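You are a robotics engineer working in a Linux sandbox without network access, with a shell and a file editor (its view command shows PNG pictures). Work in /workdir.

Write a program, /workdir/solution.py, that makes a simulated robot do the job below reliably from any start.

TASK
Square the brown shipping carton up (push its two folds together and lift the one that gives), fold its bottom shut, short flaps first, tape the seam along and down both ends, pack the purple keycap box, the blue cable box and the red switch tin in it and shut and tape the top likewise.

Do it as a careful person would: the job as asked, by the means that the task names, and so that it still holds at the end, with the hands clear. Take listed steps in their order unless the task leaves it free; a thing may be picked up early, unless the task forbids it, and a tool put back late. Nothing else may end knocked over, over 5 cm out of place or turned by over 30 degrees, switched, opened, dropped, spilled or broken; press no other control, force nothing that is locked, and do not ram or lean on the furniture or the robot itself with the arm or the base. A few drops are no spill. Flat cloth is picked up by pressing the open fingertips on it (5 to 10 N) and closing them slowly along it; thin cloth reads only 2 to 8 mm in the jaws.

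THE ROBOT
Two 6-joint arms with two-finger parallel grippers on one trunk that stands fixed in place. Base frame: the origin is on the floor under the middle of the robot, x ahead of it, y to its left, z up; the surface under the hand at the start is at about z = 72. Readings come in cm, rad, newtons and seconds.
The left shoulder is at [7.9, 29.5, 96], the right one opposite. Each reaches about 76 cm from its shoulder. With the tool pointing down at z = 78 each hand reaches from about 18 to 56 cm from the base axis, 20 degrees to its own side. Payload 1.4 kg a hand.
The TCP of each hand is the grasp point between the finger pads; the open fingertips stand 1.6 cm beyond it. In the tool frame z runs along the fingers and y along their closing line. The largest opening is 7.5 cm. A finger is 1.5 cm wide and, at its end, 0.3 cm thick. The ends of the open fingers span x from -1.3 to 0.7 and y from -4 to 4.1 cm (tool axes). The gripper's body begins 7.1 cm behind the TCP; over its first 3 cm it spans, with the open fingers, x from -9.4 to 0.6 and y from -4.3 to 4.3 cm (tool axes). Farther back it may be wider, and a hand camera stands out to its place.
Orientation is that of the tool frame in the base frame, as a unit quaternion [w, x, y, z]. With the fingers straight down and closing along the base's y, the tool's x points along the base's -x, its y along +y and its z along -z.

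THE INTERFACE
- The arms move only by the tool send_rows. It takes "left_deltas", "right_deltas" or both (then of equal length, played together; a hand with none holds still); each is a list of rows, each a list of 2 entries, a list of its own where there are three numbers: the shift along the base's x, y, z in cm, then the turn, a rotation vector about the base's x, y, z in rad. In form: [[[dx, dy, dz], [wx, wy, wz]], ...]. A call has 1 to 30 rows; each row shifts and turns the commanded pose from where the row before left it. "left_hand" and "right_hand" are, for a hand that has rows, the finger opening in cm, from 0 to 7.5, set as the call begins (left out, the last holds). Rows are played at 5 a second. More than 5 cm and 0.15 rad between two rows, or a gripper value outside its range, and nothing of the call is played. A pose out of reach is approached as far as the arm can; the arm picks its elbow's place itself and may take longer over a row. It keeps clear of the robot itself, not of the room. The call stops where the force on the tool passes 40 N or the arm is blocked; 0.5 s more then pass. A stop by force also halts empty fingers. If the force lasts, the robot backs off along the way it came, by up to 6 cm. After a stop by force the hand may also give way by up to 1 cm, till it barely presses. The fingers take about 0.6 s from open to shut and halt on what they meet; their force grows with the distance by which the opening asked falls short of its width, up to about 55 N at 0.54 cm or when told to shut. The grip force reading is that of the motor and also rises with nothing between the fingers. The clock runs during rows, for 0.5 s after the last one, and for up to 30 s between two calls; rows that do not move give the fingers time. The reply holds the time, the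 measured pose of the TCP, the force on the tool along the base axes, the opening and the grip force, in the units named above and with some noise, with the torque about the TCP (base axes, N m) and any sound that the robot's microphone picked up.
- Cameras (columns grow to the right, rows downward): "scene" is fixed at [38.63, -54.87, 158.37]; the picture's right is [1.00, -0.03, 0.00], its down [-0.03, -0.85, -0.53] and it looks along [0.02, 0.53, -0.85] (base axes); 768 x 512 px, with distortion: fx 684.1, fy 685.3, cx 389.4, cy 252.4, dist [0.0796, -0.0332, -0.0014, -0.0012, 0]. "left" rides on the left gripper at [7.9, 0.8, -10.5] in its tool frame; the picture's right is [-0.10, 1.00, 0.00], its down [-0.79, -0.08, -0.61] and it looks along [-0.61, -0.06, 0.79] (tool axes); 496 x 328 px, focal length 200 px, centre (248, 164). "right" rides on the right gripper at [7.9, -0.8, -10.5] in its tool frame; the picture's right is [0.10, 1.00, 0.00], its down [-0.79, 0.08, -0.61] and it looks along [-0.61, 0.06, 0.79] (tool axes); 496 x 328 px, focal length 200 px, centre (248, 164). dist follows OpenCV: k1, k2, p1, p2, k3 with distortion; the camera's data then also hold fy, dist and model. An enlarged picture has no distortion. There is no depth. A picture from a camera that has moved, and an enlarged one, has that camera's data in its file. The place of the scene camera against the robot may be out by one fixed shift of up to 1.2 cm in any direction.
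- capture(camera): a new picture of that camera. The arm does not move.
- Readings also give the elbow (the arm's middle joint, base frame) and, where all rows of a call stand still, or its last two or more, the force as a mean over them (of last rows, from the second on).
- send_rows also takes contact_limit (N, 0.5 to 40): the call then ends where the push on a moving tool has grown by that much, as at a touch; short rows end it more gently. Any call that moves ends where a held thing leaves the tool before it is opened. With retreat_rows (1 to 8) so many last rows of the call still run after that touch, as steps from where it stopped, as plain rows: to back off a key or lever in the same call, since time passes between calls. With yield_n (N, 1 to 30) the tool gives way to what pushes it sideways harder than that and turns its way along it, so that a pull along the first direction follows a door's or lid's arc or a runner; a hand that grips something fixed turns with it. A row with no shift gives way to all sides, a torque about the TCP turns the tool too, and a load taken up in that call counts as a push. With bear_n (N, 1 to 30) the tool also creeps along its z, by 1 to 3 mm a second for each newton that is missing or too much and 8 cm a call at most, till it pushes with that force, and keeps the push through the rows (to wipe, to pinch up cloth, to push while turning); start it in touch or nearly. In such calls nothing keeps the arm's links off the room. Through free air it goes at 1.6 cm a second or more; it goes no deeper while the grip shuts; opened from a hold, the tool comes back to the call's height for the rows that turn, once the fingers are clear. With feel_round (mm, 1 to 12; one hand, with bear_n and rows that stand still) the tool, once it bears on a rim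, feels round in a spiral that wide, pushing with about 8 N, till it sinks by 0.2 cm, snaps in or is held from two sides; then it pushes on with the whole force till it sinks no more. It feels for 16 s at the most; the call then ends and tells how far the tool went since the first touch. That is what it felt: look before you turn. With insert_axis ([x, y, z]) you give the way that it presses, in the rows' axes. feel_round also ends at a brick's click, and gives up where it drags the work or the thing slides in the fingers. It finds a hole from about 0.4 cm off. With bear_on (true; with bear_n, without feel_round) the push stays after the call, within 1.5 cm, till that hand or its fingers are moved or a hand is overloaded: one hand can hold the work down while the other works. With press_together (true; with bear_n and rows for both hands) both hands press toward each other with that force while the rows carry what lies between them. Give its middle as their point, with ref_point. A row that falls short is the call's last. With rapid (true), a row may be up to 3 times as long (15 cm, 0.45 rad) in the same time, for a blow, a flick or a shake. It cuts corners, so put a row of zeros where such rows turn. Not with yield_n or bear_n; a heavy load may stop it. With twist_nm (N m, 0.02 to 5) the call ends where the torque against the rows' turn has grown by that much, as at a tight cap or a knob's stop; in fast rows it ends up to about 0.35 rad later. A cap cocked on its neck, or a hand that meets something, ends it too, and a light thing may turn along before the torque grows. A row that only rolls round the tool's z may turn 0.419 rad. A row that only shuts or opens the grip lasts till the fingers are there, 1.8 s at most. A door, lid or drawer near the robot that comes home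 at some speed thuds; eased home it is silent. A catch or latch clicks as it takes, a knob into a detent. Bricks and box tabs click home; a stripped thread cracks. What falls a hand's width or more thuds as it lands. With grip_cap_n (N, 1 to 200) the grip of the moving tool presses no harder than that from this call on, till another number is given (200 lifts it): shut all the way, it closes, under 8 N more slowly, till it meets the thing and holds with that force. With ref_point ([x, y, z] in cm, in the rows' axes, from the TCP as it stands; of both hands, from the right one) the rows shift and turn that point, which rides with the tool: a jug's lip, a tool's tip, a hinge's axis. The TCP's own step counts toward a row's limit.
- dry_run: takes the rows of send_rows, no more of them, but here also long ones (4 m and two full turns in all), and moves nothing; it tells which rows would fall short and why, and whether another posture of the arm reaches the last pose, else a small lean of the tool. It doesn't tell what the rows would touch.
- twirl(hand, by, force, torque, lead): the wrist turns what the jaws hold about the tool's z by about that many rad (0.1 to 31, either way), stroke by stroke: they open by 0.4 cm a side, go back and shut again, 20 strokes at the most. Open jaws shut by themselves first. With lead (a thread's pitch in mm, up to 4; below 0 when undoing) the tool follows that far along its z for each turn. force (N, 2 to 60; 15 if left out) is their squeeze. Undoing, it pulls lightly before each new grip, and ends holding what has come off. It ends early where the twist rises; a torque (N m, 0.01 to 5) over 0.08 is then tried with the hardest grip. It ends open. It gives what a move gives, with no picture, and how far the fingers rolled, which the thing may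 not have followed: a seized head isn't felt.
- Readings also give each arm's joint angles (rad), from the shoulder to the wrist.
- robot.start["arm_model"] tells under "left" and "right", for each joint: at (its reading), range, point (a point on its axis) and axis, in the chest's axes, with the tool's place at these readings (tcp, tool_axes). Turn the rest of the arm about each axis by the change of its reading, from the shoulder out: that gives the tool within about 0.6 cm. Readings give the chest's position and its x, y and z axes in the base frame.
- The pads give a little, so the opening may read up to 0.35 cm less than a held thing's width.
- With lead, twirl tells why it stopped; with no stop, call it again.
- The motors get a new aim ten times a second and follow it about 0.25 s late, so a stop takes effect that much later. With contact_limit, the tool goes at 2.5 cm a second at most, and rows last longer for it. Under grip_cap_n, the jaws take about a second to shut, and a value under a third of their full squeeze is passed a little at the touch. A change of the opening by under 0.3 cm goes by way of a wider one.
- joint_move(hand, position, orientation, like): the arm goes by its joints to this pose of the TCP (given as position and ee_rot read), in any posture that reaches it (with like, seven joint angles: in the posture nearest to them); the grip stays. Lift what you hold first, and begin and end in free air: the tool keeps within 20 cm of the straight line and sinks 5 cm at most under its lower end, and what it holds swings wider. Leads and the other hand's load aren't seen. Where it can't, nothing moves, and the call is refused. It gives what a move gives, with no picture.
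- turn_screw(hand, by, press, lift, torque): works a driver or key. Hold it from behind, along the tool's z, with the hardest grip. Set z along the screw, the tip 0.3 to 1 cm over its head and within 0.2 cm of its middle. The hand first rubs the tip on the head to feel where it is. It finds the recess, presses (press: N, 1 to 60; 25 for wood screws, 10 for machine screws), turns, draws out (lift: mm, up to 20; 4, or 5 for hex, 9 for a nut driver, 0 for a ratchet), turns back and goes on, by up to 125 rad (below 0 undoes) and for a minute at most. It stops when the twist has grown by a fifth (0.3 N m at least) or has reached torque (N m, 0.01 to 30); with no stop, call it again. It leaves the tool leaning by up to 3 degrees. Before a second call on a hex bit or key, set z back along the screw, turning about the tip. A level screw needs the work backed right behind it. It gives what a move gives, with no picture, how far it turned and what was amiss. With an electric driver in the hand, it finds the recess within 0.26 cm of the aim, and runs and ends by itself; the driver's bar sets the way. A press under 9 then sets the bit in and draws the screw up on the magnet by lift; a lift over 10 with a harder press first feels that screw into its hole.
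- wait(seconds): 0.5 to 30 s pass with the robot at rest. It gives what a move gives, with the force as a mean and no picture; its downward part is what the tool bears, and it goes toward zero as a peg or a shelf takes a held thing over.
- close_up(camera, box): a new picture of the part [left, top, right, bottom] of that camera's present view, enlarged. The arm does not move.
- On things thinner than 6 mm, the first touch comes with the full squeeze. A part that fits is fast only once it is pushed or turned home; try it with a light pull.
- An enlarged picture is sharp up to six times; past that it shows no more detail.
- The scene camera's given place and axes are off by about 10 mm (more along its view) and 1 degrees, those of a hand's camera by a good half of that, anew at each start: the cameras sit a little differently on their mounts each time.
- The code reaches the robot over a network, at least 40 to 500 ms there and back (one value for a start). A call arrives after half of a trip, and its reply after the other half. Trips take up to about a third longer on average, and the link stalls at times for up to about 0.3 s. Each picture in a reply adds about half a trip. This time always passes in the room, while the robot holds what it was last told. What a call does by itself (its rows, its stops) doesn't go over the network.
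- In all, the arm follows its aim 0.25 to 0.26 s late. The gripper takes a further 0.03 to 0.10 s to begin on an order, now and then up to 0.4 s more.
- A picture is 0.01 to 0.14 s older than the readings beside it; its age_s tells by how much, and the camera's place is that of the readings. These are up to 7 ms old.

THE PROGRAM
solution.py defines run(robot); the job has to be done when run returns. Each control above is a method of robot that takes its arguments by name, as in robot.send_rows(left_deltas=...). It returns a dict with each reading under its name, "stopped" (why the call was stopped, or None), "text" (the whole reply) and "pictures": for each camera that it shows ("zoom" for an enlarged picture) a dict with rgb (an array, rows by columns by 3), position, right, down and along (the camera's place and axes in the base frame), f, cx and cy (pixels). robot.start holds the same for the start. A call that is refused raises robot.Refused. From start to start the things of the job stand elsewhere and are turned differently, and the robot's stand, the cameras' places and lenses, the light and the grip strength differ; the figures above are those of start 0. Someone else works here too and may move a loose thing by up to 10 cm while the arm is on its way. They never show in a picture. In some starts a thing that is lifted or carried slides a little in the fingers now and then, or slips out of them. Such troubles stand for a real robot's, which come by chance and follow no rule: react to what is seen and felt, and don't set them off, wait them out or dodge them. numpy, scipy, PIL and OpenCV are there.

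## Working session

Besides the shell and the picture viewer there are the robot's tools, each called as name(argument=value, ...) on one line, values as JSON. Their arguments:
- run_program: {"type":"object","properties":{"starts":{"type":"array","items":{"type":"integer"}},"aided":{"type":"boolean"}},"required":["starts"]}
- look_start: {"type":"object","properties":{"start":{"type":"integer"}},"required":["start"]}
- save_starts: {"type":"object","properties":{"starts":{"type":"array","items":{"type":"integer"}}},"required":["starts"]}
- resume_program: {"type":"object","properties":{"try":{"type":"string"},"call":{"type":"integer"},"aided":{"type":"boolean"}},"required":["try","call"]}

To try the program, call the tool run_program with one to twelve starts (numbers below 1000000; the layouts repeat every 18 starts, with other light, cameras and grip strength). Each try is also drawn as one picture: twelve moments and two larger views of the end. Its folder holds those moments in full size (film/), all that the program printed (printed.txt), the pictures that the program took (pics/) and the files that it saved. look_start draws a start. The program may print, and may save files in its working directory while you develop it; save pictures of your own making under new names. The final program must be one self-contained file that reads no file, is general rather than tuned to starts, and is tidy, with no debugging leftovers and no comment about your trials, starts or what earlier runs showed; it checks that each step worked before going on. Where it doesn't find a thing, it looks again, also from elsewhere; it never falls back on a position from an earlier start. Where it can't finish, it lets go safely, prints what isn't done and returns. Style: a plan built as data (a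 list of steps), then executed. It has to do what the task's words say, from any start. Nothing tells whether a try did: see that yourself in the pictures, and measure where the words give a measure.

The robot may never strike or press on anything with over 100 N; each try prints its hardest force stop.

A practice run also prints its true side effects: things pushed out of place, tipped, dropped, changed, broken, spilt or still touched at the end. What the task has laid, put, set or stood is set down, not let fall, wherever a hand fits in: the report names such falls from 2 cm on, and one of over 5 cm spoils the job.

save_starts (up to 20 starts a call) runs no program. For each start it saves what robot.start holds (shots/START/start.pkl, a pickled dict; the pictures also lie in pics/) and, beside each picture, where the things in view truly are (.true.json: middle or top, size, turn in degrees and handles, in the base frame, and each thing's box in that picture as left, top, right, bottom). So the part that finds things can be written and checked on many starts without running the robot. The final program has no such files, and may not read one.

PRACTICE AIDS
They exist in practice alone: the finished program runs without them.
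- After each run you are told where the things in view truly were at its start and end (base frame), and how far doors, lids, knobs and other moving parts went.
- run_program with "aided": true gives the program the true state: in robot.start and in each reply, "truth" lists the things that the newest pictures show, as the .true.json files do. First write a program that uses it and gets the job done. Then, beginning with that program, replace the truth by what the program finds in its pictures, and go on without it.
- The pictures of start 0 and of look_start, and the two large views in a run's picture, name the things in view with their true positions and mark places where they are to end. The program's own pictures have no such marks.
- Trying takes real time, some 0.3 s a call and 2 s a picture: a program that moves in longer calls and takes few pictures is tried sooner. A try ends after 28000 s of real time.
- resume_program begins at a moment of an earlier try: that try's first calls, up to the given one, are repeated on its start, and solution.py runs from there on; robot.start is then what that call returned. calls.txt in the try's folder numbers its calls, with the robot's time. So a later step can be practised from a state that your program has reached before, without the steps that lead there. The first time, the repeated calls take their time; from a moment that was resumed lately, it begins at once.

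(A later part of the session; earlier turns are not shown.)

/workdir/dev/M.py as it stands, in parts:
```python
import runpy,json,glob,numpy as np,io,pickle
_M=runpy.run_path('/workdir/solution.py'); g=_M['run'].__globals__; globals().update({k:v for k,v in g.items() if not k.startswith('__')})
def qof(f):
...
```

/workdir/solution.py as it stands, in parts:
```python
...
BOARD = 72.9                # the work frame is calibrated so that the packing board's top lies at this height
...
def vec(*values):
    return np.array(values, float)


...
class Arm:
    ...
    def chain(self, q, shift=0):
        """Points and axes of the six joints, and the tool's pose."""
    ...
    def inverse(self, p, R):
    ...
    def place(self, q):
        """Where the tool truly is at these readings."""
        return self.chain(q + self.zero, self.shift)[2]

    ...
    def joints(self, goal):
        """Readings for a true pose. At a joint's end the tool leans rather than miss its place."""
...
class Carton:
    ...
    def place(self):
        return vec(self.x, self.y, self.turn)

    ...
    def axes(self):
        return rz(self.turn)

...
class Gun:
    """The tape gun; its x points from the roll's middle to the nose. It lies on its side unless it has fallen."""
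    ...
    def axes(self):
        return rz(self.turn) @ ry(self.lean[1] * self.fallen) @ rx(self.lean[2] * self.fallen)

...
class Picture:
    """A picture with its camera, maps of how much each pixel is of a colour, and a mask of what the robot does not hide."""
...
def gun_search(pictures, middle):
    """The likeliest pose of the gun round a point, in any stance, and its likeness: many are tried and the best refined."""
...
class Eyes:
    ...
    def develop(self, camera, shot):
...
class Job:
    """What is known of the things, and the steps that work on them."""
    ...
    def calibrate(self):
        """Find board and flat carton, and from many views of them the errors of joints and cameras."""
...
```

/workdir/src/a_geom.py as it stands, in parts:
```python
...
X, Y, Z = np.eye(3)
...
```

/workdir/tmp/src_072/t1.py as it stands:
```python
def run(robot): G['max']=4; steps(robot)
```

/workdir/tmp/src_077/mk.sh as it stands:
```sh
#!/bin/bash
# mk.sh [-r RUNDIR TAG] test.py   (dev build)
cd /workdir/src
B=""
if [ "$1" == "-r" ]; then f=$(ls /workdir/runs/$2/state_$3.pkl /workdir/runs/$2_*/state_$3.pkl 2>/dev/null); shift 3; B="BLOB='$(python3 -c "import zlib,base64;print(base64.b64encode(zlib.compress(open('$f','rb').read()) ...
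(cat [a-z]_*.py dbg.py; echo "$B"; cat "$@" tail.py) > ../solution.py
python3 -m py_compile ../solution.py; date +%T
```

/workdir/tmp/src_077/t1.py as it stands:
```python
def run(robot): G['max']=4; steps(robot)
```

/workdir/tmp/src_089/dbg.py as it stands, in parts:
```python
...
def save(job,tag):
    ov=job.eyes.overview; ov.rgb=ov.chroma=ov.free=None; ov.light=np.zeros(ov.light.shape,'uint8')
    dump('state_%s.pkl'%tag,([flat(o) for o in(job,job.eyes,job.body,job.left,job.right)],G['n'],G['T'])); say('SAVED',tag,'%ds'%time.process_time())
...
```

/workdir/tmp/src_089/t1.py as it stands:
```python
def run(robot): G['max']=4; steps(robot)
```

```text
truly, at the start (base frame, cm): brown shipping carton middle [34.0, -14.4, 73.1], turned -89.0 degrees; purple keycap box middle [26.7, 13.3, 74.4], turned -118.0 degrees; brown shipping carton inside top [29.8, -14.5, 80.7], turned -89.0 degrees; blue cable box middle [37.8, 13.1, 74.7], turned 113.0 degrees; red switch tin middle [53.6, 13.6, 75.0], turned 8.0 degrees; brown shipping carton left wall middle [34.0, -11.4, 73.7], turned to 2.0 degrees (shut 90.0, open 0.0); brown shipping carton left bottom flap middle [25.7, -11.5, 73.7], turned to 0.0 degrees (shut 90.0, open 0.0); brown shipping carton front bottom flap middle [25.4, -14.5, 73.1], turned to 0.0 degrees (shut 90.0, open 0.0); brown shipping carton left top flap middle [42.2, -11.4, 73.7], turned to 0.0 degrees (shut 90.0, open 0.0); packing board middle [37.1, -21.9, 72.4], turned -89.0 degrees; brown shipping carton front top flap middle [42.6, -14.4, 73.1], turned to 0.0 degrees (shut 90.0, open 0.0); brown shipping carton back wall middle [34.1, -29.4, 74.0], turned to 178.0 degrees (shut 90.0, open 0.0); brown shipping carton back bottom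 flap middle [25.5, -29.5, 74.0], turned to 0.0 degrees (shut 90.0, open 0.0); brown shipping carton right wall middle [34.2, -32.5, 73.3], turned to 2.0 degrees (shut 90.0, open 0.0); brown shipping carton back top flap middle [42.8, -29.4, 74.0], turned to 0.0 degrees (shut 90.0, open 0.0); brown shipping carton right bottom flap middle [25.9, -32.5, 73.3], turned to -0.0 degrees (shut 90.0, open 0.0)
truly, at the end (base frame, cm): brown shipping carton middle [51.9, -11.2, 77.9], turned -45.0 degrees; folded purple t-shirt middle [29.5, 54.9, 75.1], turned -89.0 degrees; folded purple t-shirt middle [29.2, 55.2, 73.0], turned -91.0 degrees
truly, parts that move: brown shipping carton left wall turns from 90 (shut) to 0 (open) degrees: 2 at the start, 2 to 134.8 on the way, 89.9 at the end; brown shipping carton left bottom flap turns from 90 (shut) to 0 (open) degrees: 0 at the start, -0.4 to 128.6 on the way, 89.7 at the end; brown shipping carton front bottom flap turns from 90 (shut) to 0 (open) degrees: 0 at the start, -3.4 to 90.3 on the way, 90 at the end; brown shipping carton left top flap turns from 90 (shut) to 0 (open) degrees: 0 at the start, 0 to 131.1 on the way, 90 at the end; brown shipping carton front top flap turns from 90 (shut) to 0 (open) degrees: 0 at the start, -0.5 to 90.3 on the way, 90.3 at the end; brown shipping carton back wall turns from 90 (shut) to 0 (open) degrees: 178 at the start, 45.2 to 178 on the way, 90.1 at the end; brown shipping carton back bottom flap turns from 90 (shut) to 0 (open) degrees: 0 at the start, -1.7 to 90.3 on the way, 90 at the end; brown shipping carton right wall turns from 90 (shut) to 0 (open) degrees: 2 at the start, 2 to 134.8 on the way, 89.9 at the end
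The carton is packed and taped.

start 143: the program ran to its end; ended at 1540 s after 696 calls; force stops 0; side effects: none; picture: runs/094_start143/film.png
truly, at the start (base frame, cm): brown shipping carton middle [34.0, -5.8, 73.1], turned -90.0 degrees; purple keycap box middle [36.7, 23.8, 74.4], turned -54.0 degrees; brown shipping carton inside top [29.8, -5.8, 80.7], turned -90.0 degrees; blue cable box middle [44.5, 11.5, 74.7], turned -34.0 degrees; red switch tin middle [51.9, 21.0, 75.0], turned -50.0 degrees; brown shipping carton left wall middle [34.0, -2.8, 73.7], turned to 2.0 degrees (shut 90.0, open 0.0); brown shipping carton left bottom flap middle [25.8, -2.8, 73.7], turned to 0.0 degrees (shut 90.0, open 0.0); brown shipping carton front bottom flap middle [25.4, -5.8, 73.1], turned to 0.0 degrees (shut 90.0, open 0.0); packing board middle [37.0, -13.3, 72.4], turned -90.0 degrees; brown shipping carton left top flap middle [42.3, -2.8, 73.7], turned to 0.0 degrees (shut 90.0, open 0.0); brown shipping carton front top flap middle [42.7, -5.9, 73.1], turned to 0.0 degrees (shut 90.0, open 0.0); brown shipping carton back wall middle [34.0, -20.8, 74.0], turned to 178.0 degrees (shut 90.0, open 0.0); brown shipping carton back bottom flap middle [25.3, -20.8, 74.0], turned to 0.0 degrees (shut 90.0, open 0.0); brown shipping carton back top flap middle [42.6, -20.8, 74.0], turned to 0.0 degrees (shut 90.0, open 0.0); brown shipping carton right wall middle [33.9, -23.8, 73.3], turned to 2.0 degrees (shut 90.0, open 0.0); brown shipping carton right bottom flap middle [25.7, -23.8, 73.3], turned to -0.0 degrees (shut 90.0, open 0.0)
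truly, at the end (base frame, cm): brown shipping carton middle [51.3, -11.0, 77.9], turned -45.0 degrees; folded purple t-shirt middle [29.5, 59.9, 75.1], turned -89.0 degrees; folded purple t-shirt middle [29.2, 60.2, 73.0], turned -91.0 degrees; red tape gun middle [35.9, -41.8, 75.8], turned 5.0 degrees
truly, parts that move: brown shipping carton left wall turns from 90 (shut) to 0 (open) degrees: 2 at the start, 2 to 133.6 on the way, 89.7 at the end; brown shipping carton left bottom flap turns from 90 (shut) to 0 (open) degrees: 0 at the start, -2.5 to 133.8 on the way, 89.7 at the end; brown shipping carton front bottom flap turns from 90 (shut) to 0 (open) degrees: 0 at the start, -1.6 to 90.3 on the way, 90 at the end; brown shipping carton left top flap turns from 90 (shut) to 0 (open) degrees: 0 at the start, -1.4 to 131.1 on the way, 90 at the end; brown shipping carton front top flap turns from 90 (shut) to 0 (open) degrees: 0 at the start, -3 to 90.3 on the way, 90.3 at the end; brown shipping carton back wall turns from 90 (shut) to 0 (open) degrees: 178 at the start, 46.4 to 178 on the way, 90.3 at the end; brown shipping carton back bottom flap turns from 90 (shut) to 0 (open) degrees: 0 at the start, -2.4 to 90.3 on the way, 90 at the end; brown shipping carton back top flap turns from 90 (shut) to 0 (open) degrees: 0 at the start, -2.2 to 90.3 on the way, 90 at the end
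The carton is packed and taped.

start 144: the program ran to its end; ended at 1870 s after 824 calls; force stops 0; side effects: none; picture: runs/094_start144/film.png
truly, at the start (base frame, cm): brown shipping carton middle [34.6, -6.6, 73.1], turned -4.0 degrees; purple keycap box middle [26.4, 23.6, 74.4], turned -135.0 degrees; brown shipping carton inside top [34.2, -10.8, 80.7], turned -4.0 degrees; blue cable box middle [37.0, 18.3, 74.7], turned -94.0 degrees; red switch tin middle [52.0, 24.0, 75.0], turned 99.0 degrees; brown shipping carton left bottom flap middle [30.9, -14.6, 73.7], turned to 0.0 degrees (shut 90.0, open 0.0); brown shipping carton front bottom flap middle [33.9, -15.2, 73.1], turned to 0.0 degrees (shut 90.0, open 0.0); packing board middle [36.2, -11.7, 72.4], turned -90.0 degrees; brown shipping carton left wall middle [31.6, -6.4, 73.7], turned to 2.0 degrees (shut 90.0, open 0.0); brown shipping carton back bottom flap middle [48.8, -16.4, 74.0], turned to 0.0 degrees (shut 90.0, open 0.0); brown shipping carton back wall middle [49.5, -7.8, 74.0], turned to 178.0 degrees (shut 90.0, open 0.0); brown shipping carton left top flap middle [32.2, 1.8, 73.7], turned to 0.0 degrees (shut 90.0, open 0.0); brown shipping carton right bottom flap middle [51.9, -16.2, 73.3], turned to -0.0 degrees (shut 90.0, open 0.0); brown shipping carton front top flap middle [35.2, 2.0, 73.1], turned to 0.0 degrees (shut 90.0, open 0.0); brown shipping carton back top flap middle [50.2, 0.8, 74.0], turned to 0.0 degrees (shut 90.0, open 0.0); red tape gun middle [34.7, -40.5, 75.8], turned 5.0 degrees
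truly, at the end (base frame, cm): brown shipping carton middle [51.8, -10.5, 77.9], turned -44.0 degrees; folded purple t-shirt middle [29.5, 59.9, 75.1], turned -89.0 degrees; folded purple t-shirt middle [29.2, 60.2, 73.0], turned -91.0 degrees; red tape gun middle [35.8, -40.3, 75.8], turned 6.0 degrees
truly, parts that move: brown shipping carton left bottom flap turns from 90 (shut) to 0 (open) degrees: 0 at the start, -1.8 to 136.5 on the way, 89.7 at the end; brown shipping carton front bottom flap turns from 90 (shut) to 0 (open) degrees: 0 at the start, -1.8 to 90.3 on the way, 90 at the end; brown shipping carton left wall turns from 90 (shut) to 0 (open) degrees: 2 at the start, 2 to 135 on the way, 89.9 at the end; brown shipping carton back bottom flap turns from 90 (shut) to 0 (open) degrees: 0 at the start, -1.5 to 90.3 on the way, 90 at the end; brown shipping carton back wall turns from 90 (shut) to 0 (open) degrees: 178 at the start, 45 to 178 on the way, 90.1 at the end; brown shipping carton left top flap turns from 90 (shut) to 0 (open) degrees: 0 at the start, -1.7 to 130.9 on the way, 89.9 at the end; brown shipping carton right bottom flap turns from 90 (shut) to 0 (open) degrees: -0 at the start, -1.2 to 131.4 on the way, 89.7 at the end; brown shipping carton front top flap turns from 90 (shut) to 0 (open) degrees: 0 at the start, -4.3 to 90.3 on the way, 90.2 at the end
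Could not tape the bottom: stopped in row 21 (right hand): the held thing left the tool; the commanded pose is now the measured one
Could not pack the purple keycap box: stopped in row 5 (left hand): the held thing left the tool; the commanded pose is now the measured one
The carton is packed and taped.

start 145: the program ran to its end; ended at 1582 s after 675 calls; force stops 0; side effects: none; picture: runs/094_start145/film.png
truly, at the start (base frame, cm): brown shipping carton middle [32.3, -9.1, 73.1], turned -92.0 degrees; purple keycap box middle [34.6, 15.6, 74.4], turned 166.0 degrees; brown shipping carton inside top [28.1, -8.9, 80.7], turned -92.0 degrees; blue cable box middle [49.7, 6.5, 74.7], turned -175.0 degrees; red switch tin middle [48.9, 23.9, 74.7], turned 150.0 degrees; brown shipping carton left wall middle [32.4, -6.1, 73.7], turned to 2.0 degrees (shut 90.0, open 0.0); brown shipping carton left bottom flap middle [24.2, -5.8, 73.7], turned to 0.0 degrees (shut 90.0, open 0.0); brown shipping carton front bottom flap middle [23.7, -8.8, 73.1], turned to 0.0 degrees (shut 90.0, open 0.0); brown shipping carton left top flap middle [40.6, -6.4, 73.7], turned to 0.0 degrees (shut 90.0, open 0.0); brown shipping carton back bottom flap middle [23.1, -23.7, 74.0], turned to 0.0 degrees (shut 90.0, open 0.0); brown shipping carton front top flap middle [40.9, -9.4, 73.1], turned to 0.0 degrees (shut 90.0, open 0.0); packing board middle [37.0, -15.3, 72.4], turned -92.0 degrees; brown shipping carton back wall middle [31.7, -24.1, 74.0], turned to 178.0 degrees (shut 90.0, open 0.0); brown shipping carton right bottom flap middle [23.4, -26.8, 73.3], turned to -0.0 degrees (shut 90.0, open 0.0); brown shipping carton right wall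 middle [31.6, -27.1, 73.3], turned to 2.0 degrees (shut 90.0, open 0.0); brown shipping carton back top flap middle [40.4, -24.4, 74.0], turned to 0.0 degrees (shut 90.0, open 0.0)
truly, at the end (base frame, cm): brown shipping carton middle [51.4, -10.2, 77.9], turned -46.0 degrees; folded blue shorts middle [28.5, -87.0, 74.3], turned -89.0 degrees; folded blue shorts middle [27.0, -86.8, 72.7], turned -91.0 degrees; yellow tray middle [52.2, -65.5, 73.5], turned -90.0 degrees; blue shorts middle [52.1, -87.3, 73.9], its own corners (two of the hem, then the upper outer ends) [[50.3, -86.2, 72.2], [59.0, -98.5, 73.1], [62.6, -82.4, 73.6], [61.2, -88.2, 72.1]], the middle of its top edge [60.8, -86.2, 72.9], 31% lying open; folded purple t-shirt middle [29.5, 59.9, 75.1], turned -89.0 degrees; red tape gun middle [36.1, -43.5, 75.8], turned 3.0 degrees; folded purple t-shirt middle [29.2, 60.2, 73.0], turned -91.0 degrees
truly, parts that move: brown shipping carton left wall turns from 90 (shut) to 0 (open) degrees: 2 at the start, 2 to 135 on the way, 89.9 at the end; brown shipping carton left bottom flap turns from 90 (shut) to 0 (open) degrees: 0 at the start, -0.1 to 130.2 on the way, 89.7 at the end; brown shipping carton front bottom flap turns from 90 (shut) to 0 (open) degrees: 0 at the start, -1.8 to 90.3 on the way, 90 at the end; brown shipping carton left top flap turns from 90 (shut) to 0 (open) degrees: 0 at the start, -0.4 to 129.9 on the way, 89.9 at the end; brown shipping carton back bottom flap turns from 90 (shut) to 0 (open) degrees: 0 at the start, -2.2 to 90.3 on the way, 90 at the end; brown shipping carton front top flap turns from 90 (shut) to 0 (open) degrees: 0 at the start, -0.4 to 90.3 on the way, 90.3 at the end; brown shipping carton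 back wall turns from 90 (shut) to 0 (open) degrees: 178 at the start, 45 to 178 on the way, 90.1 at the end; brown shipping carton right bottom flap turns from 90 (shut) to 0 (open) degrees: -0 at the start, -1.9 to 136.1 on the way, 89.7 at the end
The carton is packed and taped.

start 146: the program ran to its end; ended at 1424 s after 687 calls; force stops 0; side effects: none; picture: runs/094_start146/film.png
truly, at the start (base frame, cm): brown shipping carton middle [45.0, -8.3, 73.1], turned -93.0 degrees; purple keycap box middle [39.6, 21.6, 74.4], turned -46.0 degrees; brown shipping carton inside top [40.8, -8.1, 80.7], turned -93.0 degrees; blue cable box middle [66.3, 14.8, 74.7], turned -93.0 degrees; red switch tin middle [58.4, 8.2, 75.0], turned -68.0 degrees; folded purple t-shirt middle [39.5, 59.9, 75.1], turned -89.0 degrees; brown shipping carton left bottom flap middle [36.9, -4.9, 73.7], turned to 0.0 degrees (shut 90.0, open 0.0); brown shipping carton front bottom flap middle [36.4, -7.8, 73.1], turned to 0.0 degrees (shut 90.0, open 0.0); folded purple t-shirt middle [39.2, 60.2, 73.0], turned -91.0 degrees; brown shipping carton back bottom flap middle [35.6, -22.8, 74.0], turned to 0.0 degrees (shut 90.0, open 0.0); brown shipping carton left wall middle [45.1, -5.2, 73.7], turned to 2.0 degrees (shut 90.0, open 0.0); brown shipping carton back wall middle [44.3, -23.2, 74.0], turned to 178.0 degrees (shut 90.0, open 0.0); packing board middle [47.6, -15.9, 72.4], turned -93.0 degrees; brown shipping carton left top flap middle [53.4, -5.6, 73.7], turned to 0.0 degrees (shut 90.0, open 0.0); brown shipping carton front top flap middle [53.6, -8.7, 73.1], turned to 0.0 degrees (shut 90.0, open 0.0); brown shipping carton back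 top flap middle [52.9, -23.6, 74.0], turned to 0.0 degrees (shut 90.0, open 0.0)
truly, at the end (base frame, cm): brown shipping carton middle [51.8, -10.9, 77.9], turned -45.0 degrees; red tape gun middle [46.1, -44.6, 75.8], turned 2.0 degrees; brown shipping carton back top flap middle [43.7, -19.1, 82.7], turned to 90.0 degrees (shut 90.0, open 0.0); brown shipping carton back wall middle [41.0, -21.9, 77.9], turned to 90.2 degrees (shut 90.0, open 0.0)
truly, parts that move: brown shipping carton left bottom flap turns from 90 (shut) to 0 (open) degrees: 0 at the start, 0 to 134.4 on the way, 89.7 at the end; brown shipping carton front bottom flap turns from 90 (shut) to 0 (open) degrees: 0 at the start, -2.9 to 90.3 on the way, 90 at the end; brown shipping carton back bottom flap turns from 90 (shut) to 0 (open) degrees: 0 at the start, -1.5 to 90.3 on the way, 90 at the end; brown shipping carton left wall turns from 90 (shut) to 0 (open) degrees: 2 at the start, 2 to 134.5 on the way, 89.8 at the end; brown shipping carton back wall turns from 90 (shut) to 0 (open) degrees: 178 at the start, 45.5 to 178 on the way, 90.2 at the end; brown shipping carton left top flap turns from 90 (shut) to 0 (open) degrees: 0 at the start, -0.5 to 131.1 on the way, 89.9 at the end; brown shipping carton front top flap turns from 90 (shut) to 0 (open) degrees: 0 at the start, -0.9 to 90.3 on the way, 90.3 at the end; brown shipping carton back top flap turns from 90 (shut) to 0 (open) degrees: 0 at the start, -2.3 to 90.3 on the way, 90 at the end
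The carton is packed and taped.

start 147: the program ran to its end; ended at 1499 s after 736 calls; force stops 0; side effects: none; picture: runs/094_start147/film.png
truly, at the start (base frame, cm): purple keycap box middle [36.8, 5.3, 74.4], turned 102.0 degrees; brown shipping carton inside top [42.8, -19.1, 80.7], turned -87.0 degrees; blue cable box middle [47.7, -1.8, 74.7], turned -39.0 degrees; red switch tin middle [61.6, 2.9, 75.0], turned 13.0 degrees; brown shipping carton left bottom flap middle [38.6, -16.3, 73.7], turned to 0.0 degrees (shut 90.0, open 0.0); brown shipping carton front bottom flap middle [38.4, -19.4, 73.1], turned to 0.0 degrees (shut 90.0, open 0.0); brown shipping carton back bottom flap middle [39.2, -34.3, 74.0], turned to 0.0 degrees (shut 90.0, open 0.0); brown shipping carton left wall middle [46.9, -15.9, 73.7], turned to 2.0 degrees (shut 90.0, open 0.0); packing board middle [48.0, -25.4, 72.4], turned -91.0 degrees; brown shipping carton right bottom flap middle [39.8, -37.3, 73.3], turned to -0.0 degrees (shut 90.0, open 0.0); brown shipping carton back wall middle [47.8, -33.9, 74.0], turned to 178.0 degrees (shut 90.0, open 0.0); brown shipping carton right wall middle [48.0, -36.9, 73.3], turned to 2.0 degrees (shut 90.0, open 0.0); brown shipping carton left top flap middle [55.1, -15.5, 73.7], turned to 0.0 degrees (shut 90.0, open 0.0); brown shipping carton front top flap middle [55.7, -18.4, 73.1], turned to 0.0 degrees (shut 90.0, open 0.0); brown shipping carton back top flap middle [56.4, -33.4, 74.0], turned to 0.0 degrees (shut 90.0, open 0.0); brown shipping carton right top flap middle [56.2, -36.4, 73.3], turned to -0.0 degrees (shut 90.0, open 0.0)
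truly, at the end (base frame, cm): brown shipping carton middle [51.2, -10.9, 77.9], turned -45.0 degrees; folded purple t-shirt middle [39.4, 45.0, 75.1], turned -89.0 degrees; folded purple t-shirt middle [39.2, 45.3, 73.0], turned -91.0 degrees
truly, parts that move: brown shipping carton left bottom flap turns from 90 (shut) to 0 (open) degrees: 0 at the start, -1.5 to 133.3 on the way, 89.7 at the end; brown shipping carton front bottom flap turns from 90 (shut) to 0 (open) degrees: 0 at the start, -1.9 to 90.3 on the way, 90 at the end; brown shipping carton back bottom flap turns from 90 (shut) to 0 (open) degrees: 0 at the start, -2.5 to 90.2 on the way, 90 at the end; brown shipping carton left wall turns from 90 (shut) to 0 (open) degrees: 2 at the start, 2 to 131.9 on the way, 89.7 at the end; brown shipping carton right bottom flap turns from 90 (shut) to 0 (open) degrees: -0 at the start, -0.3 to 130.2 on the way, 89.7 at the end; brown shipping carton back wall turns from 90 (shut) to 0 (open) degrees: 178 at the start, 48.1 to 178 on the way, 90.3 at the end; brown shipping carton right wall turns from 90 (shut) to 0 (open) degrees: 2 at the start, 2 to 131.9 on the way, 89.7 at the end; brown shipping carton left top flap turns from 90 (shut) to 0 (open) degrees: 0 at the start, -1.3 to 131.1 on the way, 89.9 at the end
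Could not make room on the board: stopped in row 5 (left hand): the held thing left the tool; the commanded pose is now the measured one
Could not make room on the board: stopped in row 5 (left hand): the held thing left the tool; the commanded pose is now the measured one
The carton is packed and taped.
```

```bash
cd /workdir && python3 - <<'E'
import glob,os
from PIL import Image,ImageDraw
S=Image.new('RGB',(1500,666))
for r,s in enumerate((137,139)):
    d='runs/094_start%d'%s; n=lambda f:int(os.path.basename(f).split('_')[0])
    R=sorted(glob.glob(d+'/pics/*_right.png'),key=n); Z=sorted(glob.glob(d+'/pics/*_zoom.png'),key=n)
    print(s,[n(f) for f in R if n(f)>660][:60])
    for c,f in enumerate((sorted(glob.glob(d+'/film/*.png'))[-1],Z[-1],R[-1])):
        im=Image.open(f).convert('RGB').resize((500,333)); ImageDraw.Draw(im).text((3,3),f[14:],fill='yellow'); S.paste(im,(c*500,r*333))
S.save('tmp/s.png')
E
grep -vE '^\s*(say|keep|st|DEBUG_[A-Z]+)\(' src/h_gun.py
```

```text
137 [697, 704, 713, 717, 747, 749, 751, 753, 755, 767, 769, 771, 773, 775, 777, 779, 781, 783, 785, 796, 798, 800, 802, 805, 807, 809, 811, 813, 815, 826, 828, 830, 832, 834, 836, 838, 840, 842, 844, 856, 858, 860, 862, 864, 866, 868, 870, 872, 874, 886, 888, 890, 892, 894, 896, 898, 900, 902, 904, 915]
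139 [673, 687, 691, 733, 740, 748, 752, 772, 839, 846, 854, 859, 890, 892, 894, 896, 898, 902, 916, 920, 951, 953, 955, 957, 959, 970, 972, 974, 976, 978, 980, 982, 984, 986, 988, 1000, 1002, 1004, 1006, 1008, 1010, 1012, 1014, 1016, 1018, 1029, 1031, 1033, 1035, 1037, 1040, 1042, 1044, 1046, 1048, 1059, 1061, 1063, 1065, 1067]
    # ---- the tape gun

    @staticmethod
    def gun_grasp(gun, hold, grip=Gun.GRIP):
        """The hand's pose on the handle. A gun on its edge is taken a little from above, and turns in the jaws."""
        return gun.centre + gun.axes @ grip, replace(gun, lean=np.clip(gun.lean, -58, 58)).axes @ hold

    def note_hold(self, hold, grip):
        """Note the right hand's orientation and place in the axes of the gun that it holds."""
        self.gun_hold = hold, grip
        self.right.load = 4.2, (vec(-.25, -1.3, 0) - grip) @ hold, carry(Gun.BALLS, -grip @ hold, hold.T)

    def gun_has_slid(self):
        """Look whether the gun has slid along its handle or tipped in the fingers, and note how it sits."""
        picture, (p, R), gun = self.eyes.hand(self.right), self.right.pose, Gun(0, 0, 0)
        pixels = picture.centre + np.mgrid[-150:150:5, -160:-22:4].reshape(2, -1).T
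        red, boxes = picture.sample(picture.tones['red'], pixels) - .5, stack(gun.boxes())
        eye, rays = (picture.pose[0] - p) @ R, picture.rays(pixels, picture.pose) @ R

        def cover(change):
            hold = ry(change[1]) @ TAPING_HOLD
            return red @ (cast(boxes, gun.centre + Gun.GRIP - X * change[0] + hold @ eye, rays @ hold.T)[0] < 99)
        slide, tilt = max(np.mgrid[-2:10:.4, -32:33:4].reshape(2, -1).T, key=cover)
        slid = abs(slide) > 1.3 or abs(tilt) > 17
        if slid:
            self.note_hold(ry(tilt / 2) @ TAPING_HOLD, Gun.GRIP - X * slide)
        return slid

    def carry_gun(self, goal):
        """Bring the gun to a goal low over board and carton, so that it cannot fall far; else by any free way."""
        arm, room, boxes = self.right, self.body.room, self.obstacles(BOARD + 2, Gun.name)
        middles = np.linspace(*[p + R @ arm.load[1] for p, R in (arm.want, goal[:2])], 16)[1:-1]
        turns = [arm.place(q)[1] for q in np.linspace(arm.q, arm.joints(goal), 16)[1:-1]]

        def lowest(middle, R):
            x, y, _ = np.maximum(middle, (0, self.gun.y, 0)) - R @ arm.load[1]
            poses = ((vec(x, y, z), R) for z in BOARD + np.arange(8, 45, 1.2))
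            return next((pose for pose in poses if arm.margin(pose) > .08 and room(arm, arm.joints(pose), boxes) > 2), None)
        ways = [list(map(lowest, middles + np.outer(sin(np.arange(12, 180, 12)), bulge), turns))
                for bulge in ((0, -7, 0), (-5, -5, 0), (-5, -12, 0), (-10, -7, 0))]
        way = min(filter(all, ways), key=lambda way: sum(p[2] for p, _ in way), default=None)
        if not way:
            return self.go(arm, goal)
        heights = maximum_filter1d([p[2] for p, _ in way], 3)
        self.body.move({arm: [(vec(*p[:2], z), R) for (p, R), z in zip(way, heights)] + [goal]})

    def grasp_gun(self, hold):
        """Lift the gun a little by its handle, the right hand having this orientation in the gun's axes."""
        arm, body = self.right, self.body

        def short(by):
            p, R = self.gun_grasp(self.gun, hold)
            return {arm: (p + R @ hold[2] * by, R)}
        self.approach(lambda: self.find(self.gun), lambda: short(8), 6)
        body.move(short(4), step=2)
        body.move(short(0), step=1.2)
        body.settle(arm)
        body.shut(arm)
        self.check_grip(arm, 2.1, Gun.name)
        self.note_hold(hold, Gun.GRIP)
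        body.move({arm: arm.by(Z * 2.5)}, step=1.2)

    def put_gun(self):
        """Lay the gun down where it is meant to lie."""
        body, arm = self.body, self.right
        p, R = self.gun_grasp(self.gun, *self.gun_hold)
        if norm(arm.pose[0] - p) > 5:
            self.carry_gun((p + Z * 4, R))
        body.move({arm: (p + Z * 2.5, R)}, step=2)
        body.move({arm: (p, R)}, step=.4)
        arm.load = self.gun_hold = None
        body.move({arm: (p, R)})
        body.grip(arm, 6)
        body.move({arm: (p + Z * 10, R)})

    def move_gun(self, target):
        """Move and turn the lying gun to another place."""
        arm = self.right

        def way(hold):
            if self.gun.fallen:
                return [self.gun_grasp(self.gun, hold), self.gun_grasp(target, hold)]
            start = self.gun.x, self.gun.y, target.turn + wrap(self.gun.turn - target.turn)
            places = np.linspace(start, (target.x, target.y, target.turn), 8)
            return [self.gun_grasp(Gun(*place, vec(2.5, 0, 0)), hold) for place in places]
        leans = (0, -10, -20, 15, 30) if self.gun.fallen else (0, -10, -20, 15)
        holds = [ry(lean) @ rz(flip) @ DOWN for flip in (0, 180) for lean in leans]
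        table = self.obstacles(BOARD - 1, Gun.name)
        hold = max(holds, key=lambda hold: self.ease(arm, way(hold), table, 6) if self.gun.fallen
                   else min(.15, *map(arm.margin, way(hold))))
        if self.gun.fallen and (self.gun.axes[2, 2] < -.6 or self.ease(arm, way(hold), table, 6) < -1):
            raise Trouble('the tape gun has fallen so that it cannot be taken')
        self.grasp_gun(hold)
        free = all(box_gap(arm.balls(arm.joints(pose)), stack(self.carton.boxes())) > 0 for pose in way(hold))
        self.body.move({arm: way(hold) if free and not self.gun.fallen else arm.by(Z * 8)})
        self.gun = replace(target)
        self.put_gun()
        self.find(self.gun)
        if not self.gun.near(target, 3, 12):
            raise Trouble('the tape gun did not go where it should')

    def have_gun_at(self, target, distance, angle):
        self.find(self.gun)
        if not self.gun.near(target, distance, angle):
            self.move_gun(target)

    def turn_gun(self):
        """Have the gun lie aside, turned so that the hand can take it with the camera toward its nose."""
        home = self.gun_home = self.gun_home or replace(self.gun)
        options = [Gun(np.clip(home.x, 38, 43), home.y - 5, turn) for turn in range(45, 100, 5)]
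        ready = max(options, key=lambda gun: min(.2, self.right.margin(self.gun_grasp(gun, TAPING_HOLD))))
        self.have_gun_at(ready, 4.5, 16)

    def return_gun(self):
        if self.gun_home:
            self.have_gun_at(self.gun_home, 3, 12)
```

View /workdir/tmp/s.png

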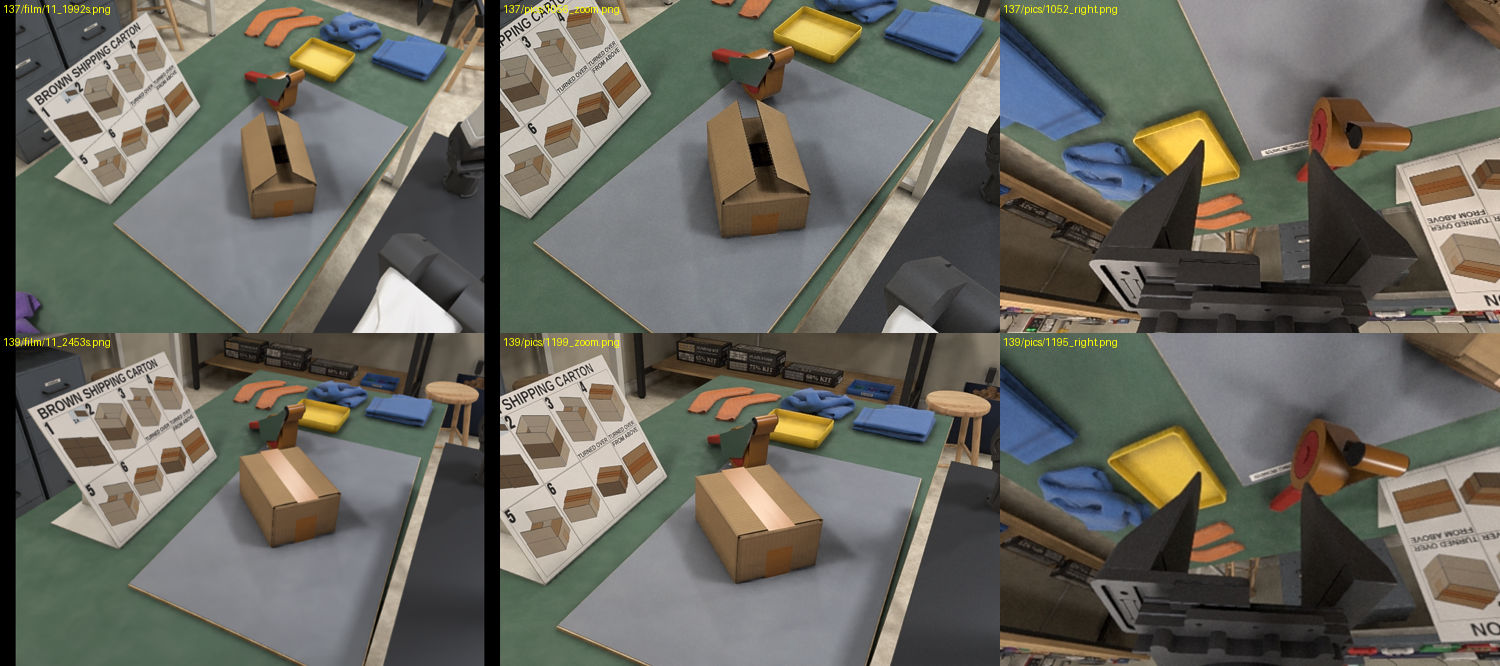

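```bash
cd /workdir && awk '/^class Gun/{f=1;print;next} f&&/^(class|@|def|#)/{exit} f' tmp/solution_094.py; for m in find obstacles; do awk -v m="    def $m\\\\(" '$0~m{f=1;print;next} f&&/^    (def|@|#)/{exit} f' tmp/solution_094.py; done; grep -n "    def " src/f_see.py | cut -c1-90
```

```text
class Gun:
    """The tape gun; its x points from the roll's middle to the nose. It lies on its side unless it has fallen."""
    x: float
    y: float
    turn: float
    lean: np.ndarray = field(default_factory=lambda: np.zeros(3))
    fallen: bool = False
    name, tone = 'tape gun', 'red'
    ROLLER, GRIP = vec(10.1, -5.88, 0), vec(-8.25, -2.58, -.3)
    BALLS = np.array([(3 * cos(a), 3 * sin(a), 0, 3) for a in range(0, 360, 45)]
                     + [(x, -2.6, 0, 1.8) for x in (-7, -10, -13, -15, -17)]
                     + [(x, y, z, 1.3) for x, y in ((10.8, -5.9), (8.8, -3.8), (6.8, -2.8)) for z in (-1.7, 1.7)])

    @property
    def centre(self):
        return vec(self.x, self.y, BOARD + 2.9 + self.lean[0])

    @property
    def axes(self):
        return rz(self.turn) @ ry(self.lean[1] * self.fallen) @ rx(self.lean[2] * self.fallen)

    def near(self, other, distance, angle):
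        return norm(self.centre - other.centre) < distance and abs(wrap(self.turn - other.turn)) < angle and not self.fallen

    def boxes(self):
        """Its red parts: the hub's face and the handle."""
        parts = disc(Z * 2.4, 3.8, .1) + [((-12.1, -2.58, 0), np.eye(3), (6.5, 1.1, 1.5))]
        return [(self.centre + self.axes @ middle, self.axes @ R, half) for middle, R, half in parts]

    def bulk(self):
        return [(self.centre + self.axes @ middle, self.axes, half) for middle, half in (
            ((0, 0, 0), (5.5, 5.5, 2.9)), ((-12.1, -2.58, 0), (6.5, 1.1, 1.5)), ((8.8, -4.2, 0), (3.3, 3, 2.9)))]


    def find(self, thing):
        """Locate an item or the gun: where it was last seen, else all over the board. Gives how far it had moved."""
        if thing is self.gun and thing.fallen:
            return self.find_fallen_gun()
        known = thing.x is not None
        last = thing.centre if known else vec(*self.board[:2], BOARD) + Y * (-28 if thing is self.gun else 28)
        if not (known and self.spot(thing, self.pictures(last, 60), last, 24)):
            arm = self.right if thing is self.gun else self.left
            for point in last, last + X * 8, last - X * 8, last - Y * arm.sign * 20, last - Y * arm.sign * 35:
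                if self.spot(thing, [self.peer(arm, point), self.eyes.scene()], point, 32):
                    break
            else:
                raise Trouble(f'the {thing.name} is not to be seen')
        return norm(thing.centre - last)

    def obstacles(self, floor=BOARD + 6, but=''):
        """The carton, all that lies on the table, and whatever stands behind the board."""
        boxes = [(vec(60, 0, floor - 50), np.eye(3), (100, 200, 50))]
        if self.board is not None:
            axes = rz(self.board[2])
            behind = vec(*self.board[:2], BOARD) + axes @ (X * 25 + ry(25) @ (10, 0, 15))
            boxes += [(behind, axes @ ry(25), (10, 24, 15))] + self.carton.boxes()
        things = [thing for thing in (self.gun, *self.items.values()) if thing.x is not None and thing.name != but]
        return stack(boxes + [box for thing in things for box in thing.bulk()])

3:    def pictures(self, point, width):
5:        def shows(arm):
11:    def inside_board(self, points):
14:    def ground(self, place):
18:    def fit_thing(self, thing, places, pictures):
20:        def placed(x):
30:    def spot(self, thing, pictures, middle, reach):
52:    def peer(self, arm, point):
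59:    def look_from(self, arm, point, offset):
67:    def find(self, thing):
82:    def find_fallen_gun(self):
99:    def survey(self):
112:    def silhouette_search(carton, picture):
118:        def cover(change):
125:    def fit_carton(self, carton, place, pictures, flaps, corner):
127:        def shaped(x):
135:    def see_carton(self, flaps=0., corner=1.5):
149:    def reach(self, goals, gap):
157:    def approach(self, look, hovers, gap):
```

```bash
cd /workdir && sed -n 82,98p src/f_see.py; for m in $(sed -n 82,98p src/f_see.py | grep -oE "[a-z_]*(fallen|tumbl|pose)[a-z_]*\(" | sort -u | tr -d '('); do awk -v m="^def $m\\\\(" '$0~m{f=1;print;next} f&&/^(def|class|@|#)/{exit} f' tmp/solution_094.py; done; awk '/    def room/{f=1;print;next} f&&/^    (def|@|#)/{exit} f' tmp/solution_094.py; for s in 137 139; do awk '$4=="capture"{if($1-p==2)c++;else c=0; if(c==4)printf "%d ",$1-8; p=$1}' runs/094_start$s/calls.txt | cut -c1-30; echo; done; cat src/tail.py | head -30; ls src/t*.py | tr '\n' ' '
```

```text
    def find_fallen_gun(self):
        """Locate the gun in whatever stance a fall has left it. Gives how far it had moved."""
        gun, last = self.gun, self.gun.centre
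        if gun.lean.any() and gun_likeness(vec((gun.x, gun.y, gun.turn, *gun.lean)), self.pictures(last, 60), .01)[0] > .3:
            return 0
        for middle in vec(48, last[1] + 2, BOARD), vec(42, last[1] + 22, BOARD):
            pictures = [self.peer(self.right, middle + shift) for shift in (-Y * 14, -X * 10, Y * 14)]
            x = gun_search(pictures, middle)[0]
            pictures += [self.peer(self.right, vec(min(x[0], 56), x[1] + aside, BOARD + 3)) for aside in (5, -10)]
            x, likeness = gun_search(pictures, middle)
            say('fallen', x, '%.2f' % likeness); keep('fallen', *pictures)
            if likeness > .42:
                self.gun = gun = Gun(*x[:3], x[3:], True)
                gun.fallen = gun.axes[2, 2] < .97
                return norm(gun.centre - last)
        raise Trouble('the tape gun is not to be seen')

    def room(self, arm, q, boxes, gap=None):
        return self.clearances(arm, q, boxes, gap).min()

7 688 707 736 765 794 823 852 

7 829 888 907 936 965 994 1023

_run=run
def run(robot):
    import traceback
    try: _run(robot)
    except Exception as e:
        print('FAIL #%d'%G['n'],repr(e),[(f.name,f.lineno) for f in traceback.extract_tb(e.__traceback__)[1:]],truth())
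        if robot: keep('fail',*[robot.capture(camera=c)['pictures'][c]['rgb'] for c in('scene','left','right')])
src/t1.py src/t2.py src/t3.py src/t4.py src/t5.py src/tail.py src/td.py 
```

```bash
cd /workdir && for m in gun_likeness gun_search; do awk -v m="^def $m\\\\(" '$0~m{f=1;print;next} f&&/^(def|class|@|#)/{exit} f' tmp/solution_094.py; done; awk '/    def clearances/{f=1;print;next} f&&/^    (def|@|#)/{exit} f' tmp/solution_094.py;  awk '/    def calibrate/{f=1;print;next} f&&/^    (def|@|#)/{exit} f' tmp/solution_094.py | cut -c1-140| head -50
```

```text
def gun_likeness(poses, pictures, doubt):
    """For rows of the gun's x, y, turn and lean: how well roll, roller and handle have their colours in all pictures."""
    reels = [(5.3 * cos(a), 5.3 * sin(a), z) for a in range(0, 360, 40) for z in (-2.2, 2.2)]
    reels += [Gun.ROLLER + Z * z for z in (-1.6, -1, 0, 1)]
    handle = [(x, -2.6 + y, z) for x in (-18.3, -15, -11, -7) for y in (-.8, .8) for z in (-1.2, 1.2)]
    axes = Rotation.from_euler('ZYX', poses[:, [2, 4, 5]], degrees=True).as_matrix()
    points = np.array(reels + handle) @ axes.transpose(0, 2, 1) + (poses[:, [0, 1, 3]] + Gun(0, 0, 0).centre)[:, None]
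    hits, views = 0, doubt
    for picture in pictures:
        pixels = picture.project(points)
        red, orange = (picture.sample(cv2.GaussianBlur(picture.tones[tone], (0, 0), 2.5), pixels) for tone in ('red', 'orange'))
        red[:, :len(reels)] *= .85                  # hub and handle may hide the roll, and the roll the handle
        orange[:, len(reels):] *= .6
        free = picture.sample(picture.free, pixels)
        hits, views = hits + np.minimum(red + orange, 1) * free, views + free
    resting = ramp(np.abs(points[..., 2].min(1) - BOARD - .35), 5, .3)
    return ((hits / views) ** 2).mean(1) * resting


def gun_search(pictures, middle):
    """The likeliest pose of the gun round a point, in any stance, and its likeness: many are tried and the best refined."""
    rng = np.random.default_rng(0)
    poses = rng.uniform((-24, -28, 0, -1, -70, -120), (24, 28, 360, 9, 70, 120), (30000, 6)) + (*middle[:2], 0, 0, 0, 0)
    for count, pace in zip(np.geomspace(400, 20, 24).astype(int), np.geomspace(1.5, .08, 24)):
        poses = poses[np.argsort(-gun_likeness(poses, pictures, .3))[:count]]
        tries = poses + rng.normal(size=(60, count, 6)) * (2, 2, 20, 2, 20, 30) * np.linspace(0, pace, 60)[:, None, None]
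        likeness = gun_likeness(tries.reshape(-1, 6), pictures, .3).reshape(60, count)
        poses = tries[likeness.argmax(0), np.arange(count)]
    return poses[likeness.max(0).argmax()], likeness.max()


    def clearances(self, arm, q, boxes, gap=None):
        """An arm's clearance from each of some boxes, from the chest, from its own upper arm and from the other arm."""
        *hand, wrist, forearm, upper = arm.parts(q, gap)
        balls = np.vstack([*hand, wrist, forearm, upper])
        return np.r_[box_gap(balls, boxes, 0), box_gap(balls[:-len(upper)], CHEST),
                     ball_gap(np.vstack(hand), upper) - 1, self.apart(arm, q, balls)]

    def calibrate(self):
        """Find board and flat carton, and from many views of them the errors of joints and cameras."""
        body, eyes = self.body, self.eyes
        rest = {arm: arm.read for arm in body.arms}
        self.stand_back()
        pictures = [eyes.scene()]
        x, y, turn = self.find_flat(pictures[0])
        middle = vec(x, y, BOARD)
        plan = np.maximum(*(plan_view(pictures, tone, middle, 52, BOARD) for tone in ('board', 'card')))
        board = match(plan, middle, rectangle(44, 76, 5), range(-12, 13, 2))[1:]

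        def model(x):
            self.carton = Carton(*(x[:2] + rz(x[2])[:2, 1] * 7.5), x[2])
            self.board, eyes.scene_error = x[3:6], x[6:12] + np.r_[eyes.overview.given[1][2] * x[12], 0, 0, 0]
            for arm, errors in zip(body.arms, x[13:].reshape(2, 15)):
                arm.zero, arm.mount = np.radians(errors[:6]), errors[9:]
                arm.shift = errors[6:9] + Z * x[12] + arm.chain(rest[arm])[2][0] - arm.chain(rest[arm] + arm.zero)[2][0]
            return self.carton.boxes(), board_rim(*self.board), [eyes.true_pose(picture) for picture in fitted]
        guess = np.r_[x, y, turn, board, np.zeros(37)]
        arm_spread = [.6, .6, .8, 4, 1.7, .7] + [.4] * 3 + [.4, .4, .6, .5, .5, .5]
        spread = np.diag([2, 2, 3, 2.5, 3, 3, .9, .9, 1.3, .8, .8, .8, .3] + arm_spread * 2)
        fitted = pictures
        state = fit_edges(model, guess, spread, fitted)
        model(state.x)
        views = []
        for arm in body.arms:
            lags = [arm.friction]
            for q in self.viewpoints(arm, self.carton.centre, 8):
                self.body.travel(arm, arm.place(q), self.obstacles(BOARD + 9), 7.5)
                lags.append(arm.lag * arm.slip)
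                views.append(eyes.hand(arm))
            arm.friction = np.clip(np.mean(lags, axis=0), .003, .03)
            self.go(arm, arm.away)
        eyes.learn_grey(views, vec(*self.board[:2], BOARD))
        for picture in views:
            fitted = [picture]
            fit = fit_edges(model, state.x, state.spread * 1.15, fitted, spans=(36, 8), pitch=1.5)
            if fit.share > .6:
                state, pictures = fit, pictures + [picture]
        fitted = pictures
        fit = fit_edges(model, guess, spread, fitted, spans=(8, 6), start=state.x)
        model(fit.x)
        if fit.share < .6 or min(sum(p.camera == arm.name for p in pictures) for arm in body.arms) < 4:
            raise Trouble('the cameras do not agree on where the carton lies')
        for arm in body.arms:
            arm.want = arm.place(arm.q)
```

save_starts(starts=[137,139])

```text
shots/137: start.pkl, pics/000_scene.true.json, pics/000_right.true.json, pics/000_left.true.json
shots/139: start.pkl, pics/000_scene.true.json, pics/000_right.true.json, pics/000_left.true.json
```

```bash
cd /workdir/src && ./mk.sh t1.py; cd ..; cp solution.py tmp/dev.py; cp tmp/solution_094.py solution.py; sed -i "s#/workdir/solution.py#/workdir/tmp/dev.py#" dev/M.py; cat > dev/off.py <<'E'
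import sys,os; sys.path.insert(0,'dev')
from M import *
import M
from PIL import Image
np.set_printoptions(linewidth=200,precision=1,suppress=True)
M.g['keep']=M.g['say']=lambda *a:None
num=lambda f:int(os.path.basename(f).split('_')[0])
def load(run,s):
    d='runs/%s_start%d'%(run,s)
    class R: start=pickle.load(open('shots/%d/start.pkl'%s,'rb')); Refused=KeyError
    job=Job(R()); mount={}
    for a in job.body.arms:
        P=Picture(a.name,R.start['pictures'][a.name]); p,Q=a.chain(a.read)[2]; mount[a.name]=(P.given[0]-p)@Q,Q.T@P.given[1]; a.read=a.joints(a.away)
    def pic(n):
        f=glob.glob(d+'/pics/%03d_*.json'%n)[0]; j=json.load(open(f)); j['rgb']=np.array(Image.open(f[:-4]+'png').convert('RGB')); cam=f[:-5].split('_')[-1]
        if cam=='zoom': return job.eyes.develop('scene',j)
        a=getattr(job,cam); e,C=Picture(cam,j).given; Q=C@mount[cam][1].T; old=a.read; a.read=a.inverse(e-Q@mount[cam][0],Q)
        P=job.eyes.develop(cam,j); a.read=old; return P
    its={c:iter(sorted(n for n in map(num,glob.glob(d+'/pics/*_%s.json'%c)) if n)) for c in('left','right','zoom')}
    job.stand_back=job.go=job.body.travel=lambda *a:None
    job.eyes.scene=lambda:pic(next(its['zoom'])); job.eyes.hand=lambda a:pic(next(its[a.name]))
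    fr=[a.friction for a in job.body.arms]; job.calibrate()
    for a,f in zip(job.body.arms,fr): a.friction=f; a.q=a.read=a.joints(a.away); a.want=a.place(a.q)
    del job.stand_back,job.go,job.body.travel,job.eyes.scene,job.eyes.hand
    return job,pic
E
cat > /tmp/w.py <<'E'
import sys; sys.path.insert(0,'dev')
from off import *
s=int(sys.argv[1]); job,pic=load('094',s); print(s,job.board)
for ns in {137:([747,749,751,753,755],[767,769,771,773,775],[777,779,781,783,785]),139:([890,892,894,896,898],[951,953,955,957,959],[970,972,974,976,978])}[s]:
    x,l=gun_search([pic(n) for n in ns],vec(48,-42,BOARD)); g=Gun(*x[:3],x[3:],True); print(s,ns[0],x,'%.2f'%l,'hub',g.axes[:,2],'grip',g.centre+g.axes@Gun.GRIP)
E
(timeout 400 python3 /tmp/w.py 137 & timeout 400 python3 /tmp/w.py 139; wait) 2>&1 | tail -20; cat src/td.py | head -40
```

```text
21:13:44
Traceback (most recent call last):
  File "/tmp/w.py", line 3, in <module>
    s=int(sys.argv[1]); job,pic=load('094',s); print(s,job.board)
                                ~~~~^^^^^^^^^
  File "/workdir/dev/off.py", line 22, in load
    fr=[a.friction for a in job.body.arms]; job.calibrate()
                                            ~~~~~~~~~~~~~^^
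  File "/workdir/tmp/dev.py", line 1100, in calibrate
    raise Trouble('the cameras do not agree on where the carton lies')
<run_path>.Trouble: the cameras do not agree on where the carton lies
Traceback (most recent call last):
  File "/tmp/w.py", line 3, in <module>
    s=int(sys.argv[1]); job,pic=load('094',s); print(s,job.board)
                                ~~~~^^^^^^^^^
  File "/workdir/dev/off.py", line 22, in load
    fr=[a.friction for a in job.body.arms]; job.calibrate()
                                            ~~~~~~~~~~~~~^^
  File "/workdir/tmp/dev.py", line 1100, in calibrate
    raise Trouble('the cameras do not agree on where the carton lies')
<run_path>.Trouble: the cameras do not agree on where the carton lies
def run(robot):
    job=begin(robot)
    for i,(n,f,*a) in list(enumerate(PLAN))[3:]:
        try: f(job,*a)
        except Trouble as e: print(i,n,'TROUBLE',e)
```

```bash
cd /workdir && ls runs/094_start137/pics | grep png | sort -n | head -24 | sed 's/.png//' | tr '\n' ' '; cat runs/094_start137/pics/$(ls runs/094_start137/pics | grep zoom.json | sort -n | head -1) | tr -d ' \n' | cut -c1-400; echo; awk '/    def inverse/{f=1;print;next} f&&/^    (def|@|#)/{exit} f' tmp/dev.py | head -4; awk '/    def viewpoints/{f=1;print;next} f&&/^    (def|@|#)/{exit} f' tmp/dev.py | tail -6; python3 - <<'E'
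import pickle,json
s=pickle.load(open('shots/137/start.pkl','rb'))
print({k:v for k,v in s['pictures']['left'].items() if k!='rgb'}); print(json.load(open('shots/137/pics/000_left.json')))
E
```

```text
000_left 000_right 000_scene 004_zoom 008_left 009_left 011_left 014_left 016_left 019_left 020_left 021_left 027_right 028_right 030_right 033_right 037_right 040_right 043_right 045_right 050_right 051_zoom 053_zoom 056_left {"position":[6.21,44.74,157.02],"right":[-0.7996,-0.6006,0.0],"down":[-0.4251,0.566,-0.7063],"along":[0.4242,-0.5648,-0.7079],"f":692.3,"cx":388.4,"cy":252.0,"age_s":0.039}

    def inverse(self, p, R):
        w = p - R @ (4.4, 0, 16.63) - self.base
        M = rz(-bearing(w)) @ R @ ry(-90)
        pitch = (np.arctan2(-M[2, 0], M[0, 0]) + 2) % (2 * np.pi) - 2
            return rows.T @ rows * 25
        for _ in range(min(count, len(options))):
            chosen.append(max(options, key=lambda q: np.linalg.slogdet(information + gain(q))[1]))
            information = information + gain(chosen[-1])
        return sorted(chosen, key=lambda q: q[5])

{'position': array([ 20.07,  44.61, 110.84]), 'right': array([0.092 , 0.9957, 0.0043]), 'down': array([ 0.7899, -0.0757,  0.6086]), 'along': array([ 0.6063, -0.0527, -0.7935]), 'f': 200.0, 'cx': 248.0, 'cy': 164.0, 'age_s': 0.025}
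{'position': [20.07, 44.61, 110.84], 'right': [0.092, 0.9957, 0.0043], 'down': [0.7899, -0.0757, 0.6086], 'along': [0.6063, -0.0527, -0.7935], 'f': 200.0, 'cx': 248.0, 'cy': 164.0, 'age_s': 0.025}
```

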